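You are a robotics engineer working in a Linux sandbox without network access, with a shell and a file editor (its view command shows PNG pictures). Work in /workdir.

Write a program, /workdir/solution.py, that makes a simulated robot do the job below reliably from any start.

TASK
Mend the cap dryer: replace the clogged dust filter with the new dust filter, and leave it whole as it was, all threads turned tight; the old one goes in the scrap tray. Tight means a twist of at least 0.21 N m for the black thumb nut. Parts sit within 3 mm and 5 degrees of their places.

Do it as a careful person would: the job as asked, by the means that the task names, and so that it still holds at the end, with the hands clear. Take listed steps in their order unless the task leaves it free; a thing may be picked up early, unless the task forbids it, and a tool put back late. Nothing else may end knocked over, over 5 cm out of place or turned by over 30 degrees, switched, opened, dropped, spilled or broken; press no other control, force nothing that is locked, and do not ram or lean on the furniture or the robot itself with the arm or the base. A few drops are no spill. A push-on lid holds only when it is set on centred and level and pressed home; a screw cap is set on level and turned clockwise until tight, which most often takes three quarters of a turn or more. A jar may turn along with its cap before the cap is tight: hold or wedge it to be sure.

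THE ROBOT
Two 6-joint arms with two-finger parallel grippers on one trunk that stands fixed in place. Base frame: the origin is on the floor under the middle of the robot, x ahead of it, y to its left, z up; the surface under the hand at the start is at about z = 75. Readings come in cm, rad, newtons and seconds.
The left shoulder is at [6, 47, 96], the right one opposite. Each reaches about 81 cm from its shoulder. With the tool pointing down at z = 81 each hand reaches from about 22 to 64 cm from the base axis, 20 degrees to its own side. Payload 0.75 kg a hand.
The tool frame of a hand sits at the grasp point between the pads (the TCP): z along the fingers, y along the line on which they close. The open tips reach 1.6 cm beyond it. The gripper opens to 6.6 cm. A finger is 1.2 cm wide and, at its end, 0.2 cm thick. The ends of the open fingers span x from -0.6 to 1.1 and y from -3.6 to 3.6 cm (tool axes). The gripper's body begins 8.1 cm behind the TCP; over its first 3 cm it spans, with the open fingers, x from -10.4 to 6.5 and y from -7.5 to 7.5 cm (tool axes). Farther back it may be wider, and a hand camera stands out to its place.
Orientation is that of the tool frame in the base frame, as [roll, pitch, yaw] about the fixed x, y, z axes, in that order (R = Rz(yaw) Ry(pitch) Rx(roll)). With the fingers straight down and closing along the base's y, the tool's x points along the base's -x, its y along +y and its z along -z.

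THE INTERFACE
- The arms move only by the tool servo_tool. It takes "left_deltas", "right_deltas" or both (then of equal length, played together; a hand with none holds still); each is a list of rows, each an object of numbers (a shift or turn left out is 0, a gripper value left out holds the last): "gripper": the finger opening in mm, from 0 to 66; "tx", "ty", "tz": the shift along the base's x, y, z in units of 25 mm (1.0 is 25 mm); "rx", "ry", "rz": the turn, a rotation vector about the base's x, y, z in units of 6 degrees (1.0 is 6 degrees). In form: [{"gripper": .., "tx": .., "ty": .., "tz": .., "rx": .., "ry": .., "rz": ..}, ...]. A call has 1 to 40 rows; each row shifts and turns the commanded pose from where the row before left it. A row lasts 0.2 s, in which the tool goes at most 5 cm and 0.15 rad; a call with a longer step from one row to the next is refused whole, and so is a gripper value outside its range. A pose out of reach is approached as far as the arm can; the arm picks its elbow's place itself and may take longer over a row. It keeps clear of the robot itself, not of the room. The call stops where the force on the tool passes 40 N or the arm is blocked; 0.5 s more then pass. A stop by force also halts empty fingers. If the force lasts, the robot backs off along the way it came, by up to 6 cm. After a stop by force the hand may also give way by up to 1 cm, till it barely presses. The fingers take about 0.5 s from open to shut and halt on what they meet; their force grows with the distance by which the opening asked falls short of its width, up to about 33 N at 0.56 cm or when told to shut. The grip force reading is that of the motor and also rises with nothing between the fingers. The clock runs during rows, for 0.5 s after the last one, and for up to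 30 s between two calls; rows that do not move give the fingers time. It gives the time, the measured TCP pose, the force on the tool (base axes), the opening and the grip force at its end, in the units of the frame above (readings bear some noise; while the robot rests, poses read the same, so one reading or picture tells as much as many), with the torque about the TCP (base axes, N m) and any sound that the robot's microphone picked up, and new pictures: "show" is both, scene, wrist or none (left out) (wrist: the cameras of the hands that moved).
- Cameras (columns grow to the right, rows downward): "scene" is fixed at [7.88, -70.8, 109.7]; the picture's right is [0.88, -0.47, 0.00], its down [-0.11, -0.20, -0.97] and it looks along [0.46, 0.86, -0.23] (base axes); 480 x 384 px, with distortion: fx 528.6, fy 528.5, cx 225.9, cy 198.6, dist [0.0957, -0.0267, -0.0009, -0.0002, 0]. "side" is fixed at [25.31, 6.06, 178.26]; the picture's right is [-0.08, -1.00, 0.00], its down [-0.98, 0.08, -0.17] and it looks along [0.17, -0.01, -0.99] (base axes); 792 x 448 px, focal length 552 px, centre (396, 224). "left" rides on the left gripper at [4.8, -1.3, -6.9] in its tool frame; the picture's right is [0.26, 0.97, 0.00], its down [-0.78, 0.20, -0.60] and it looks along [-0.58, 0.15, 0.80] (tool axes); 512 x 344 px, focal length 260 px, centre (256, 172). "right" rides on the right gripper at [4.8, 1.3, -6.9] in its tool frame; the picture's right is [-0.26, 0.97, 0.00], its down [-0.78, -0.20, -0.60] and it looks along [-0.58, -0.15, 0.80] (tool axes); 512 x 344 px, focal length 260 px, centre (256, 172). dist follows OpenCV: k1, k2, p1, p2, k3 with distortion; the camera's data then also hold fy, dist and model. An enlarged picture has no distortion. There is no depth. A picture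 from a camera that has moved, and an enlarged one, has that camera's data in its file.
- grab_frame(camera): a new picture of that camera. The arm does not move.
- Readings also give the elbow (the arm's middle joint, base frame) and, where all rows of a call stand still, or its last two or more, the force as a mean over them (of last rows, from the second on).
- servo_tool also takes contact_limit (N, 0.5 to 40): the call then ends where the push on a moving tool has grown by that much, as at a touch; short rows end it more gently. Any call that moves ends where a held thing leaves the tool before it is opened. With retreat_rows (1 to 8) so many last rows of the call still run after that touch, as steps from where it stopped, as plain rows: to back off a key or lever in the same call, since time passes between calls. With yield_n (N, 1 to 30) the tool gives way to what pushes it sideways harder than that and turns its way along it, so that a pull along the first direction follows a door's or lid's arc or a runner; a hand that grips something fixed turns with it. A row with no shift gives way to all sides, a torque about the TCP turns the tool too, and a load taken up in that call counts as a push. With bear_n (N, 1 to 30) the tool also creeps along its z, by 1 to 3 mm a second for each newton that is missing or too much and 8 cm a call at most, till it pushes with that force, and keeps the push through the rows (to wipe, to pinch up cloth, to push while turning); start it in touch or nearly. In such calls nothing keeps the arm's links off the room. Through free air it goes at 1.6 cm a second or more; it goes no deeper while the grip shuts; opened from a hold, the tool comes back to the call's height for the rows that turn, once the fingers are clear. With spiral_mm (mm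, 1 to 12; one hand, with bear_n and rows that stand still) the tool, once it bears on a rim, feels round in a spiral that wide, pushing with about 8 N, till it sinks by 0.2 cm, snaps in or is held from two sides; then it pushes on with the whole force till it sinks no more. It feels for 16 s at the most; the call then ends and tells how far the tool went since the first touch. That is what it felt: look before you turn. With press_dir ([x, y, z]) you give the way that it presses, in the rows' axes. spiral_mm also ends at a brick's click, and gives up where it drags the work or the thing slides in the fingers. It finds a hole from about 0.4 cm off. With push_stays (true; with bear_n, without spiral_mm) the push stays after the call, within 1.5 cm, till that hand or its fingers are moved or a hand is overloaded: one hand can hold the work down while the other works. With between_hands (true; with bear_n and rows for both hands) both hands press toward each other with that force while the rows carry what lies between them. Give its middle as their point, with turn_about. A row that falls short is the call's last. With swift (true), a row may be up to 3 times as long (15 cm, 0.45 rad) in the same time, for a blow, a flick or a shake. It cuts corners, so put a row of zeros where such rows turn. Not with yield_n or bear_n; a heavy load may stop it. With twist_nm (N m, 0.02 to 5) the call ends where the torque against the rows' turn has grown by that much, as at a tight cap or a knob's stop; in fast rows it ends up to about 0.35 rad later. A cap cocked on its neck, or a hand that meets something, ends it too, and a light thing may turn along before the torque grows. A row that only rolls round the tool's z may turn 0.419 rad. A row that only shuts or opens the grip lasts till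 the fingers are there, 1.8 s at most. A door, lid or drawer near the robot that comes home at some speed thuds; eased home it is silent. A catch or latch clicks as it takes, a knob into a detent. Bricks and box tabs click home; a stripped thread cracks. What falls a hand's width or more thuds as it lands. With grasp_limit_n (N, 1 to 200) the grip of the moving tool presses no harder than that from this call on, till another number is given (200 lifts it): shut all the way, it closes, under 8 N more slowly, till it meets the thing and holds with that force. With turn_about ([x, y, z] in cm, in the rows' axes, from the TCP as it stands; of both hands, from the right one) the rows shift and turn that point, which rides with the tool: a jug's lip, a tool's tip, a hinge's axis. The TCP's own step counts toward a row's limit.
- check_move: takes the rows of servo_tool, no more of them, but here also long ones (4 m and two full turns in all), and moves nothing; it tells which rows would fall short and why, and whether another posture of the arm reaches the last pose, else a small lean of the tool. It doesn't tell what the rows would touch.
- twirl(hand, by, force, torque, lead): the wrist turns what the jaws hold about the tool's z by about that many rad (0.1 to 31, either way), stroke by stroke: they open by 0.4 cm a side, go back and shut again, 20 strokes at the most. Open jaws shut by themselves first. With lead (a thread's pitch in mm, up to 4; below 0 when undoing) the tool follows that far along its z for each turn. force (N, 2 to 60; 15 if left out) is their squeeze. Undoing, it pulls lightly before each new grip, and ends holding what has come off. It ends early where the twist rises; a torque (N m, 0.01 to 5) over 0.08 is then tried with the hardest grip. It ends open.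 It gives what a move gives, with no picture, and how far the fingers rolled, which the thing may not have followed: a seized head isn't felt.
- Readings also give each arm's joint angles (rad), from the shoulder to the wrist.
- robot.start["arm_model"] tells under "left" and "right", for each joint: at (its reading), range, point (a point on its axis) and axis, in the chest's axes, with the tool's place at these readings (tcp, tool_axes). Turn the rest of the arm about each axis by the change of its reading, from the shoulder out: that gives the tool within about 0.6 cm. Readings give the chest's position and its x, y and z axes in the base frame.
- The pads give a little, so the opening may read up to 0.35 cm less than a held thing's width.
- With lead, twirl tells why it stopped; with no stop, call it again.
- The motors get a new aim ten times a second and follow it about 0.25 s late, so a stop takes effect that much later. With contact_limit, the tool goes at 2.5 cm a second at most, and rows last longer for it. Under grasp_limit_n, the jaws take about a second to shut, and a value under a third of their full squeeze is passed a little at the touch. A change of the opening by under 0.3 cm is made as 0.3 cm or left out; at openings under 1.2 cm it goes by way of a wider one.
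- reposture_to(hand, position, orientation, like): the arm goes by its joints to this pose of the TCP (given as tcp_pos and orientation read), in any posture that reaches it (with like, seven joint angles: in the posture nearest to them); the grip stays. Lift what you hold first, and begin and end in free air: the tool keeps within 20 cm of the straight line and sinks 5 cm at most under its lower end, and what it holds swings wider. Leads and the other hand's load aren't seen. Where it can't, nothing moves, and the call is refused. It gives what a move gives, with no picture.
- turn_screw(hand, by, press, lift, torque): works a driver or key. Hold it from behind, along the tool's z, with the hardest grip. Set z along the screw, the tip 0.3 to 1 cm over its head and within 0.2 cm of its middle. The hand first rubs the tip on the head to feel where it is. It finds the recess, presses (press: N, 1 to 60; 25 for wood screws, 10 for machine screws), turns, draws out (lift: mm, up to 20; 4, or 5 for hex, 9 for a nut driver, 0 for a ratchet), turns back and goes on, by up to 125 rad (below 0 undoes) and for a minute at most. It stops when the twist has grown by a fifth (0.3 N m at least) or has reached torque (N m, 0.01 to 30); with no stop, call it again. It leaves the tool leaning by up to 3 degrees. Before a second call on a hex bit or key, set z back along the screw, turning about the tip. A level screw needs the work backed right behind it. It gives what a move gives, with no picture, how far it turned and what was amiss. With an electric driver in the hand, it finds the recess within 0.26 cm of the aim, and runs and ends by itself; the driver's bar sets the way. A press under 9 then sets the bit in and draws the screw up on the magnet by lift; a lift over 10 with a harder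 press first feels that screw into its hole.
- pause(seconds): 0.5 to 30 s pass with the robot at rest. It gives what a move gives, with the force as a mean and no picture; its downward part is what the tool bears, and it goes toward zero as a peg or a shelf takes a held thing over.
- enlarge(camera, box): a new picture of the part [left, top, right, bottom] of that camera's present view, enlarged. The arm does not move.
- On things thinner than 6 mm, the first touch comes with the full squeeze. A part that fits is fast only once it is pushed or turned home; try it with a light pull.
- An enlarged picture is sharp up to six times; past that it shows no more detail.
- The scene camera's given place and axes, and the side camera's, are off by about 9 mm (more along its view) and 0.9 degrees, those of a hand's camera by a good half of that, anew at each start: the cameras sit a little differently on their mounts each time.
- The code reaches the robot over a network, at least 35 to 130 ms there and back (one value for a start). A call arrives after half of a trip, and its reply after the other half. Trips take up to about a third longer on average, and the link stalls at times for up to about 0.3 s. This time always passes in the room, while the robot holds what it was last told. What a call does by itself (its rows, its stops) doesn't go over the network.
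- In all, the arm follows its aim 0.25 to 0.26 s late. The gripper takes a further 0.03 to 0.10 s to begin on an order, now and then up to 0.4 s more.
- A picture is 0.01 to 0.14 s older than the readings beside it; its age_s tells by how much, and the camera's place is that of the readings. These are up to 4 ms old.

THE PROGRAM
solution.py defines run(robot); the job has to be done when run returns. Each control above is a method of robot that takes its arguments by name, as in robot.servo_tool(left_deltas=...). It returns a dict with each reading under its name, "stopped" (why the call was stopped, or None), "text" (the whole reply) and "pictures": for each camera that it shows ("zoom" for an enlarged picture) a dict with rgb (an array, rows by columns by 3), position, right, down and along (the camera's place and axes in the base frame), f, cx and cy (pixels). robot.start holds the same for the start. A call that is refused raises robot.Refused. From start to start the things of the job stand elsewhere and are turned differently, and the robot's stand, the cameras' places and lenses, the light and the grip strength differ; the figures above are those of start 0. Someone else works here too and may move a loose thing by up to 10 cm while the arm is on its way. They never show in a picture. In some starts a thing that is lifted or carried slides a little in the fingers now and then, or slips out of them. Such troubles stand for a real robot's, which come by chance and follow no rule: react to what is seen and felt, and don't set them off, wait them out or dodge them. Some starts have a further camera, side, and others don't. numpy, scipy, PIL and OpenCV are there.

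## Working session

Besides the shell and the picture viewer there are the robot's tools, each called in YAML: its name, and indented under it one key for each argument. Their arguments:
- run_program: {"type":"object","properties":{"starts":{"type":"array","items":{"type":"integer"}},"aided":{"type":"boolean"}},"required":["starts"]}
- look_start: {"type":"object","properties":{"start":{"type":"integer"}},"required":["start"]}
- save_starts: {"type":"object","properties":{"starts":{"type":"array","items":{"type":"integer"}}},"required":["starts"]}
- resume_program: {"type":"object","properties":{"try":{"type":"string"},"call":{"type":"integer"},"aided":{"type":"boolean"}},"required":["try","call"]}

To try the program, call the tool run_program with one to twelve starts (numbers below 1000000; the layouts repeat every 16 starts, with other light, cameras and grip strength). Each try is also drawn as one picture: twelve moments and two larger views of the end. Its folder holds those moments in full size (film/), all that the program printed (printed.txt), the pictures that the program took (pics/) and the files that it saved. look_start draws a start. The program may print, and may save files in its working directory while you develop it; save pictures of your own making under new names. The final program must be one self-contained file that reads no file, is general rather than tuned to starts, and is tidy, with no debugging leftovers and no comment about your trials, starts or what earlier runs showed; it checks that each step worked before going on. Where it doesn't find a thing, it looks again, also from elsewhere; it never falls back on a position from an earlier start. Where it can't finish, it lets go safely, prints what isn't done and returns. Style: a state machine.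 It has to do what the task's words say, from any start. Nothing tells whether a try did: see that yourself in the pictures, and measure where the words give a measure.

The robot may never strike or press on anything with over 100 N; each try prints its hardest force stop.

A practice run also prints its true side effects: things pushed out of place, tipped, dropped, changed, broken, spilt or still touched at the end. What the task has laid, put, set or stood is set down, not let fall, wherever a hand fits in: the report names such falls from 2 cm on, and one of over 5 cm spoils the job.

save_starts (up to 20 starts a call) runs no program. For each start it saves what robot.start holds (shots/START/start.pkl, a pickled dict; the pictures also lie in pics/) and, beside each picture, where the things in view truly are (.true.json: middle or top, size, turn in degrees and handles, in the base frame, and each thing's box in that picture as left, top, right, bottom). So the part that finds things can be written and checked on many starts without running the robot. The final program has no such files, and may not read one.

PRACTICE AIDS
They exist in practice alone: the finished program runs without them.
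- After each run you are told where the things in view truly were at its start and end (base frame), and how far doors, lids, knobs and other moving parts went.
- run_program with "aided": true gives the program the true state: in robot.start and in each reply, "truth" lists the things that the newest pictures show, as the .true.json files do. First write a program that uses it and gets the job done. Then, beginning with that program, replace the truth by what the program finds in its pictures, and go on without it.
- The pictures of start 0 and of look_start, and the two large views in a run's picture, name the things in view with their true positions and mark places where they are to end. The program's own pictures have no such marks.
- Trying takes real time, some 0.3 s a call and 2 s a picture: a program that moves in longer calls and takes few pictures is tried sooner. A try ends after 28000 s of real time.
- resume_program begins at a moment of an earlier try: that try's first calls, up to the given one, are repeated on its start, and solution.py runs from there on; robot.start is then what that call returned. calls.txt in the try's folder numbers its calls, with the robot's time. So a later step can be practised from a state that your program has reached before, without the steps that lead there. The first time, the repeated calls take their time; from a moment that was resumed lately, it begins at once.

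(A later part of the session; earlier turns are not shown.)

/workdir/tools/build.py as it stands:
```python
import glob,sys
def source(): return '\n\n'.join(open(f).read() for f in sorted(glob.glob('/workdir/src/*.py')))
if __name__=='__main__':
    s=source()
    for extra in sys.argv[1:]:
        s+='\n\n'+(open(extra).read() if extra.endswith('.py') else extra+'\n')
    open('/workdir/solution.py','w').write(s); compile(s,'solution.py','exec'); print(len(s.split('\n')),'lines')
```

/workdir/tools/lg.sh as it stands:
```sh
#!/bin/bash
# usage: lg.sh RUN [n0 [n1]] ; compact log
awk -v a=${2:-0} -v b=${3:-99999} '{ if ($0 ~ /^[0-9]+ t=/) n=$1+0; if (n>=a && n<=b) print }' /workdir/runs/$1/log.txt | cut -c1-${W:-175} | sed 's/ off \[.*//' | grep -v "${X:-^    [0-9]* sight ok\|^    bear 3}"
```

```bash
cd /workdir; X="bear 3" W=170 tools/lg.sh 052_start246 | grep -v "find_loose\|inspect_hold" | sed -n 20,110p; cat src/f_arm.py
```

```text
35 t=66 real=92 GRASP dome cage 
    39 sight ok 0.79/312 tool rel [0. 0. 0.] [ 0. -0.  0.] dryer [49.21  9.54 75.88] 85.2
41 t=73 real=99 LIFT dome cage 
45 t=78 real=105 CARRY dome cage 
55 t=97 real=122 SET_DOWN dome cage 
    pressed [ 0.13 -0.18 -0.57] [-0.4 -0.5 -0.2] part in dryer [-19.25  16.84  -0.1 ] F [-0.3  1.6  7. ] 4.3s
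60 t=104 real=132 RELEASE dome cage 
65 t=109 real=136 CHOOSE dome cage 
65 t=109 real=136 CHOOSE first thumb nut 
65 t=109 real=136 UNSCREW first thumb nut 
    strokes right lean 17
    71 sight ok 0.89/115 tool rel [-0.11 -0.38 -0.03] [ 0.1  0.1 -0.1] dryer [49.08  9.52 75.91] 84.9
    74 sight ok 0.87/130 tool rel [ 0.03 -0.02  0.01] [ 0.1  0.1 -0. ] dryer [49.01  9.43 75.91] 84.8
    wind [-0.4  3.  40.   0. ]  out 0.19 rise 0.00 nut-axis [ 0.17 -0.03  0.15] [ 0.17 -0.03  0.15] droop 0.27 t 146 
    wind [-0.8]  out 0.69 rise 0.06 nut-axis [0.35 0.09 0.22] [-0.09  0.24 -0.17] droop 0.53 t 162 
    wind [-0.8]  out 1.19 rise 0.08 nut-axis [ 0.09 -0.49  0.56] [-0.19 -0.02 -0.15] droop 0.60 t 177 
    wind [-0.8]  out 1.69 rise 0.11 nut-axis [ 0.05 -0.51  0.28] [-0.16 -0.14  0.13] droop 0.17 t 198 
    wind [-0.8]  out 2.19 rise 0.10 nut-axis [ 0.34 -2.07 -0.85] [ 0.34 -1.78 -0.84] droop -0.17 t 219 
    see_nut failed 0.9333333333333333
109 t=220 real=253 RECOVER first thumb nut !!!!!! the first thumb nut doesn't show on its stud
111 t=224 real=258 SEARCH first thumb nut 
    114 sight ok 0.80/98 tool rel [-0.01  0.06  0.04] [-0.1 -0.   0. ] dryer [48.29  8.7  75.91] 81.0
    114 <genexpr> 0.78/43 [0.02 0.   0.05] [0.2 0.5 0. ] at [47.03  0.6  82.06] tilt 0.5 0.1s
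    114 <genexpr> 0.64/37 [ 0.24 -0.19 -0.23] [-0.2 -0.3  0. ] at [47.25  0.4  83.28] tilt 0.3 0.1s
114 t=226 real=264 CHOOSE first thumb nut 
114 t=226 real=264 UNSCREW first thumb nut 
    strokes right lean 14
    117 sight ok 0.88/135 tool rel [-0.02  0.04  0.03] [-0.   0.2  0.1] dryer [48.3  8.7 75.9] 81.0
    120 sight ok 0.87/123 tool rel [-0.02  0.01 -0.03] [0. 0. 0.] dryer [48.33  8.71 75.87] 81.1
    wind [-0.4  3.  40.   0. ]  out 2.38 rise 0.10 nut-axis [ 0.21 -0.14 -0.11] [ 0.11 -0.12  0.32] droop 0.25 t 249 
    wind [-0.8]  out 2.88 rise 0.12 nut-axis [ 0.08 -0.08  0.27] [ 0.08 -0.08  0.27] droop 0.58 t 265 
    wind [-0.8]  out 3.38 rise 0.14 nut-axis [-0.03 -0.24  0.7 ] [-0.2  -0.12  0.09] droop 0.60 t 280 
    ! call 147 stopped in row 30 (right hand): the held thing left the tool; the commanded pose is now the measured one []
    wind [-0.8]  out 3.88 rise 0.16 nut-axis [-0.26 -0.59  0.41] [-0.06 -0.34  0.11] droop 0.60 t 300 STOPPED
148 t=300 real=335 HAUL_BACK first thumb nut 
172 t=324 real=363 CHOOSE first thumb nut 
172 t=324 real=363 UNSCREW first thumb nut 
    strokes right lean 17
    176 sight ok 0.78/111 tool rel [ 0.01 -0.11 -0.04] [ 0.2 -0.1 -0.1] dryer [49.35  8.66 75.88] 86.3
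    179 sight ok 0.77/111 tool rel [ 0.01 -0.03  0.01] [ 0.2 -0.  -0. ] dryer [49.33  8.65 75.89] 86.2
    wind [-0.8]  out 4.38 rise 0.15 nut-axis [ 0.13 -0.08 -0.07] [ 0.13 -0.08 -0.07] droop 0.48 t 351 
    wind [-0.8]  out 4.88 rise 0.16 nut-axis [-0.06 -0.53  0.57] [ 0.02 -0.42  0.09] droop 0.60 t 366 
    wind [-0.8]  out 5.38 rise 0.18 nut-axis [-0.11 -0.57  0.37] [-0.05 -0.35 -0.19] droop 0.29 t 385 
    wind [-0.8]  out 5.88 rise 0.21 nut-axis [-0.24 -0.5  -0.56] [-0.2  -0.35  0.13] droop 0.52 t 401 
    wind [-0.8]  out 6.38 rise 0.23 nut-axis [-0.19 -0.52  0.5 ] [-0.12 -0.3   0.04] droop 0.37 t 416 
    wind [-0.8]  out 6.88 rise 0.27 nut-axis [ 0.07 -0.52 -0.05] [ 0.07 -0.52 -0.05] droop 0.46 t 429 
    wind [-0.8]  out 7.38 rise 0.31 nut-axis [-0.28 -0.32  0.25] [-0.28 -0.32  0.25] droop 0.58 t 441 
    wind [-0.8]  out 7.88 rise 0.36 nut-axis [-0.19 -0.56  0.31] [-0.1  -0.28  0.09] droop 0.54 t 456 
221 t=456 real=502 DRAW_OFF first thumb nut 
    wind [-0.8  1. ] {'play': 0.3, 'keep_hold': True} out 8.00 rise 0.40 nut-axis [-0.15 -0.47  0.01] [-0.15 -0.47  0.01] droop 0.54 t 460 
    229 hangs True rise 0.82 ['0.53/37 d=0.76', '0.79/56 d=0.86', '0.86/61 d=0.89'] Fz -9.1
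231 t=469 real=519 DRAW_OFF first thumb nut 
    wind [-0.8  1. ] {'play': 0.3, 'keep_hold': True} out 8.12 rise 0.47 nut-axis [-0.05 -0.03  1.15] [-0.02 -0.17  0.07] droop 0.54 t 477 
    242 hangs True rise 0.60 ['0.79/54 d=0.61', '0.90/60 d=0.65', '0.88/58 d=0.67'] Fz -8.2
244 t=484 real=534 DRAW_OFF first thumb nut 
    wind [-0.8  1. ] {'play': 0.3, 'keep_hold': True} out 8.25 rise 0.45 nut-axis [-0.33  0.39  0.85] [ 0.05 -0.22  0.16] droop 0.54 t 491 
    255 hangs True rise 0.66 ['0.74/53 d=0.68', '0.85/61 d=0.74', '0.87/61 d=0.76'] Fz -10.2
257 t=499 real=553 DRAW_OFF first thumb nut 
    wind [-0.8  1. ] {'play': 0.3, 'keep_hold': True} out 8.38 rise 0.52 nut-axis [ 0.08 -0.08  0.5 ] [-0.03  0.04  0.07] droop 0.54 t 506 
    268 hangs True rise 0.15 ['0.85/60 d=0.11', '0.85/60 d=0.14', '0.85/61 d=0.21'] Fz -8.5
270 t=513 real=569 DRAW_OFF first thumb nut 
    wind [-0.8  1. ] {'play': 0.3, 'keep_hold': True} out 8.50 rise 0.53 nut-axis [-0.13 -0.15 -0.49] [-0.17 -0.11  0.08] droop 0.54 t 518 
    279 hangs True rise 0.71 ['0.70/54 d=0.73', '0.77/58 d=0.80', '0.81/60 d=0.83'] Fz -9.2
281 t=526 real=586 DRAW_OFF first thumb nut 
    wind [-0.8  1. ] {'play': 0.3, 'keep_hold': True} out 8.62 rise 0.55 nut-axis [ 0.   -0.1   0.07] [ 0.   -0.1   0.07] droop 0.54 t 531 
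    289 hangs True rise 0.60 ['0.61/43 d=0.57', '0.84/57 d=0.71', '0.87/58 d=0.73'] Fz -10.0
291 t=538 real=603 DRAW_OFF first thumb nut 
    wind [-0.8  1. ] {'play': 0.3, 'keep_hold': True} out 8.75 rise 0.56 nut-axis [-0.17 -0.07  1.1 ] [0.08 0.08 0.1 ] droop 0.54 t 546 
    302 hangs True rise 0.63 ['0.73/52 d=0.64', '0.80/57 d=0.59', '0.83/59 d=0.71'] Fz -8.9
304 t=552 real=619 DRAW_OFF first thumb nut 
    wind [-0.8  1. ] {'play': 0.3, 'keep_hold': True} out 8.88 rise 0.54 nut-axis [0.04 0.09 0.53] [-0.24 -0.09  0.  ] droop 0.54 t 560 
    315 hangs True rise 0.60 ['0.80/52 d=0.64', '0.89/59 d=0.69', '0.93/62 d=0.62'] Fz -9.3
317 t=567 real=641 DRAW_OFF first thumb nut 
    wind [-0.8  1. ] {'play': 0.3, 'keep_hold': True} out 9.00 rise 0.58 nut-axis [ 0.3  -0.3   0.17] [-0.1  -0.01  0.1 ] droop 0.54 t 573 
    327 hangs True rise 0.75 ['0.59/44 d=0.58', '0.80/56 d=0.84', '0.81/57 d=0.87'] Fz -8.5
329 t=581 real=662 DRAW_OFF first thumb nut 
    wind [-0.8  1. ] {'play': 0.3, 'keep_hold': True} out 9.12 rise 0.60 nut-axis [ 0.11 -0.19  0.44] [-0.09 -0.09  0.07] droop 0.54 t 588 
    340 hangs True rise 0.52 ['0.76/52 d=0.58', '0.88/59 d=0.53', '0.86/57 d=0.66'] Fz -11.1
342 t=596 real=685 DRAW_OFF first thumb nut 
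    wind [-0.8  1. ] {'play': 0.3, 'keep_hold': True} out 9.25 rise 0.62 nut-axis [ 0.35 -0.37  0.76] [-0.11 -0.14 -0.08] droop 0.54 t 604 
    353 hangs True rise 0.44 ['0.87/59 d=0.44', '0.89/59 d=0.57', '0.91/60 d=0.58'] Fz -10.5
355 t=611 real=704 DRAW_OFF first thumb nut 
    wind [-0.8  1. ] {'play': 0.3, 'keep_hold': True} out 9.38 rise 0.63 nut-axis [ 0.26 -0.27  0.62] [-0.13 -0.05 -0.01] droop 0.54 t 618 
    366 hangs True rise 0.60 ['0.75/56 d=0.67', '0.82/61 d=0.62', '0.91/68 d=0.66'] Fz -11.0
368 t=626 real=724 DRAW_OFF first thumb nut 
    wind [-0.8  1. ] {'play': 0.3, 'keep_hold': True} out 9.50 rise 0.64 nut-axis [ 0.01 -0.11  0.21] [ 0.01 -0.11  0.21] droop 0.54 t 631 
    376 hangs False rise 1.80 ['0.82/69 d=0.17', '0.91/70 d=0.26', '0.53/40 d=0.53'] Fz -3.3
    379 hangs False rise 2.35 ['0.86/66 d=0.18', '0.76/53 d=0.34', '0.44/23 d=2.51'] Fz -4.9
383 t=641 real=745 CARRY first thumb nut 
392 t=663 real=761 SET_DOWN first thumb nut 
    pressed [ 0.03  0.07 -0.73] [ 0.  -0.4  0.2] part in dryer [-26.16   6.87   0.14] F [1.2 1.8 8.8] 4.3s
# ---------------------------------------------------------------- one arm

# how far each joint's command has to lead it before it moves, backwards and forwards
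FRICTION_BAND = np.array([[-0.002, -0.017, -0.004, -0.002, -0.003, -0.002], [0.002, 0.009, 0.004, 0.002, 0.003, 0.002]])
ARM_STIFFNESS = np.array([15000.0, 15000.0, 20000.0])   # of the first three joints, in N cm a rad
WIDE_OPEN = 6.6
LIGHT_GRIP, FIRM_GRIP = 8.0, 40.0


def lead_for(change, ramp):
    """The lead that moves each joint by that change; a change under ramp gets only its share."""
    return np.minimum(np.abs(change) / ramp, 1) * np.where(change < 0, *FRICTION_BAND)


def row_of(twist, opening):
    steps = np.r_[twist[:3] / 2.5, np.degrees(twist[3:]) / 6]
    row = dict(zip(("tx", "ty", "tz", "rx", "ry", "rz"), map(float, steps)))
    if opening is not None:
        row["gripper"] = float(np.clip(10 * opening, 0, 66))
    return row


def pieces(twist):
    """The twist in steps that are short enough for a row; a mere roll may be longer."""
    count = math.ceil(max(norm(twist[:3]) / 4.5, norm(twist[3:]) / (0.145 if twist[:3].any() else 0.41), 1.0))
    return [twist / count] * count


class Arm:
    """Moves the tool to true poses: the readings are corrected by the estimated joint offsets."""

    def __init__(self, robot, name):
        self.robot, self.name, self.side = robot, name, 1 if name == "left" else -1
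        self.chain = Chain(robot.start["arm_model"][name], np.array(robot.start["chest position"], float))
        self.lens, self.mount, self.calibrated = robot.start["pictures"][name], nominal_mount(self.side), False
        self.body = body_points(self.side)
        self.offsets, self.slack, self.travel = np.zeros((3, 6))
        self.q = np.array(robot.start[name + "_joint angles"], float)[MOVING]
        self.take_readings(robot.start)

    def take_readings(self, reply):
        def read(name):
            return np.array(reply[self.name + "_" + name], float)

        self.reading = pose(read("tcp_pos"), Rotation.from_euler("xyz", read("orientation")).as_matrix())
        q = read("joint angles")[MOVING]
        self.jacobian = self.chain.jacobian(q)
        q += np.clip(self.joint_step(twist_between(self.chain.forward(q), self.reading)), -0.005, 0.005)
        self.travel = self.travel + np.abs(q - self.q)
        self.q, self.opening = q, float(read("gripper_width"))
        self.force, self.twist = read("contact_force"), -float(read("moment") @ self.reading[:3, 2])

    def joint_step(self, twist):
        return np.linalg.lstsq(self.jacobian, twist, rcond=1e-4)[0]

    def jacobian_at(self, point):
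        """How a point of the tool frame moves with the joints."""
        J = self.jacobian.copy()
        J[:3] -= skew(self.reading[:3, :3] @ point) @ J[3:]
        return J

    @property
    def posture(self):
        return self.q + self.offsets

    @property
    def T(self):
        return self.chain.forward(self.posture)

    def miss(self, T):
        return twist_between(self.T, T)

    def play(self, twists, opening=None, **options):
        """Run rows, keeping track of how far each joint's command lies beyond it. Gives why they stopped."""
        openings = opening if isinstance(opening, list) else [opening] * len(twists)
        steps = [(piece, gap) for twist, gap in zip(twists, openings) for piece in pieces(twist)]
        for k in range(0, len(steps), 40):
            part, before, command = steps[k:k + 40], self.q, self.reading
            rows = [row_of(twist, gap) for twist, gap in part]
            reply = self.robot.servo_tool(**{self.name + "_deltas": rows}, **options)
            self.take_readings(reply)
            if reply["stopped"]:
                self.slack = np.zeros(6)
                return reply["stopped"]
            for twist, _ in part:
                command = nudged(command, twist)
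            moved = self.q - before
            slack = self.slack + self.joint_step(twist_between(self.reading, command))
            self.slack = np.where(np.abs(moved) > 0.03, lead_for(moved, 0.03), np.clip(slack, *FRICTION_BAND))
        return None

    def move(self, T, step=3.0, opening=None):
        """One move to the true pose T in rows of at most step, allowing for the joints' friction."""
        goal = self.chain.solve(T)
        if norm(twist_between(self.chain.forward(goal), T)[:3]) > 0.1:
            raise Trouble("a pose is out of the %s arm's reach" % self.name)
        change = goal - self.posture
        poses = self.chain.path(self.posture, goal, step)
        first = twist_between(poses[0], self.chain.forward(self.q + self.slack))
        last = twist_between(poses[-1], self.chain.forward(self.q + change + lead_for(change, 0.003)))
        poses = [nudged(P, first + (last - first) * k / (len(poses) - 1)) for k, P in enumerate(poses)]
        return self.play([twist_between(P, Q) for P, Q in zip(poses, poses[1:])], opening)

    def go(self, T, step=3.0, opening=None):
        stopped = self.move(T, step, opening)
        if stopped:
            raise Trouble(stopped)

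    def descend(self, T):
        """Go down slowly in short legs, so that the soft joints keep the push on anything in the way low."""
        for leg in [*self.chain.path(self.posture, self.chain.solve(T), 2.6)[1:-1], T]:
            self.go(leg, 0.5)
            if self.force[2] > (7.0 if self.miss(leg)[2] < -1.2 else 15.0):
                raise Trouble("something is under the %s hand" % self.name)

    def align(self, T, within, tries=6):
        for _ in range(tries):
            miss = self.miss(T)
            if norm(miss[:2]) < within and abs(miss[2]) < 0.12 and norm(miss[3:]) < 0.015:
                break
            self.go(T, 0.5)

    def steer(self, T, point, within, tries=5):
        """Bring a point of the tool frame over its place at T, by the turret and the wrist: they stick least."""
        light, weights = [0, 3, 4, 5], np.array([1.0, 1.0, 0.0, 3.0, 3.0, 8.0])
        for _ in range(tries):
            miss = twist_between(self.T @ shift(*point), T @ shift(*point))
            if norm(miss[:2]) < within and abs(miss[5]) < 0.012:
                break
            J, change = self.jacobian_at(point), np.zeros(6)
            change[light] = np.linalg.lstsq(weights[:, None] * J[:, light], 0.85 * weights * miss, rcond=None)[0]
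            self.go(self.chain.forward(self.posture + change), 0.5)

    def pull(self, T, tries):
        """Draw towards T, a little harder with each try. Gives whether the tool came along."""
        way = unit(self.miss(T)[:3])
        for _ in range(tries):
            self.go(T, 0.5)
            if self.miss(T)[:3] @ way < 0.45:
                return True
        return False

    def press_down(self, force, **options):
        """Sink until the tool bears on something."""
        for _ in range(1 if options else 12):
            height = self.T[2, 3]
            self.play([STILL] * 8, bear_n=force, press_dir=[0, 0, -1], **options)
            self.slack = np.zeros(6)
            if height - self.T[2, 3] < 0.12:
                break

    def grip(self, opening, force=FIRM_GRIP):
        return self.play([STILL], opening, grasp_limit_n=force)

    def roll(self, angle, T=None):
        return np.r_[0, 0, 0, angle * (self.reading if T is None else T)[:3, 2]]

    def feel_slack(self):
        """Under a load the commands lead by more than friction; the motors' torques tell by how much."""
        self.slack[:3] = -self.force @ self.jacobian_at(-self.chain.hand * UP)[:3, :3] / ARM_STIFFNESS

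    def strokes(self, T, count, sweep, gape, force, keep_hold=False):
        """With the joints aimed at T and no further: shut, roll by sweep, open and roll back, count times."""
        aim, k = self.chain.solve(T) - self.offsets, math.ceil(abs(sweep) / 0.4)
        out, back = ([STILL] + [self.roll(a / k, self.chain.forward(aim))] * k + [STILL] for a in (sweep, -sweep))
        self.feel_slack()
        rows = [self.jacobian @ (aim - self.q - self.slack), STILL] + (out + back) * count
        openings = [gape] * 2 + ([0.0] * len(out) + [gape] * len(back)) * count
        return self.play(rows[:-len(back)] if keep_hold else rows, openings, grasp_limit_n=force)

    def picture(self):
        self.play([STILL])
        return self.robot.grab_frame(camera=self.name)["pictures"][self.name]

    def camera_at(self, T, opening):
        return Camera(self.lens, T @ self.mount, [finger_screen(T, opening)])

    def look(self):
        view = View(self.picture(), None)
        view.taken_at = self.q, self.opening
        self.place_view(view)
        return view

    def place_view(self, view):
        """Give the view the camera's pose by what is now known of the offsets."""
        q, opening = view.taken_at
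        T = self.chain.forward(q + self.offsets)
        view.T, view.screens = T @ self.mount, [finger_screen(T, opening)]

    def calibrate(self):
        """Find how the camera sits, from the fingers at two openings."""
        shots = []
        for opening in (3.0, WIDE_OPEN):
            self.grip(opening)
            shots.append((self.picture(), self.opening))
        fit = fit_mount(shots, nominal_mount(self.side))
        self.mount, self.calibrated = fit.T, fit.holds(0.6)
```

```bash
cd /workdir; python3 tools/build.py; python3 tools/lint.py; cp -r src v/src_054; cp solution.py v/solution_054_pure.py; diff v/solution_051_pure.py solution.py
```

```text
2252 lines
lines 2251 long []
unused []
local unused hides {'eye', 'grow'}
undefined set()
['print("Stopped, because %s. Not done: %s." % (self.last_trouble, "; ".join(left)))', 'print("The new dust filter is in, the dryer is whole with both nuts tight, and the old filter is in the tray.")']
1395a1396,1406
>     def tray_view(self, arm, part, hold):
>         """A pose well above the tray from which much of it, and of the board round it, shows beside the held part."""
>         points = apply(self.bench.tray, grid(span(-9, 9, 1.5), span(-9, 9, 1.5), [2.0]))
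>         rise = BOARD_TOP + HEADROOM - (arm.T @ hold)[2, 3]
>         tools = shift(*grid(span(-16, 16, 4), span(-16, 16, 4), [rise, rise + 6]).T) @ arm.T
>         cost = self.pose_cost(arm, tools, part.width)
>         for k in np.flatnonzero(np.isfinite(cost)):
>             camera = arm.camera_at(tools[k], part.width)
>             cost[k] -= 10 * camera.shows(points, [Placed(part.hull, tools[k] @ hold)]).mean()
>         return tools[cost.argmin()] if np.isfinite(cost.min()) else self.above(arm, arm.T, rise, part.width)
> 
1654,1656c1665,1669
<         before = self.bench.tray
<         if not self.find_tray([view], before, 12.0):
<             self.arm.go(self.planner.above(self.arm, self.arm.T, 14.0, self.arm.opening), 1.5)
---
>         """Whether the tray is further than distance from where it was. If not, the hand ends where it stood."""
>         before, start = self.bench.tray, self.arm.T
>         hidden = not self.find_tray([view], before, 12.0)
>         if hidden:
>             self.travel(self.planner.tray_view(self.arm, self.part, self.hold))
1659,1660c1672,1675
<             return True
<         return norm((self.bench.tray - before)[:2, 3]) > distance
---
>         moved = norm((self.bench.tray - before)[:2, 3]) > distance
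>         if hidden and not moved:
>             self.travel(start)
>         return moved
2033,2036c2048,2050
<         while nut.turns_out < Nut.thread_turns - (0.9 if nut.rise > 0.35 else -2.0):
<             if nut.turns_out > start + 3 and nut.rise < 0.12:
<                 nut.turns_out, nut.tight = 0.0, True
<                 raise Trouble("the %s doesn't turn" % nut.name)
---
>         while nut.turns_out < Nut.thread_turns - (0.9 if nut.rise > 0.27 else -2.0):
>             if nut.turns_out > start + 3 and nut.rise < 0.1:
>                 raise Trouble("the %s doesn't seem to turn" % nut.name)
```

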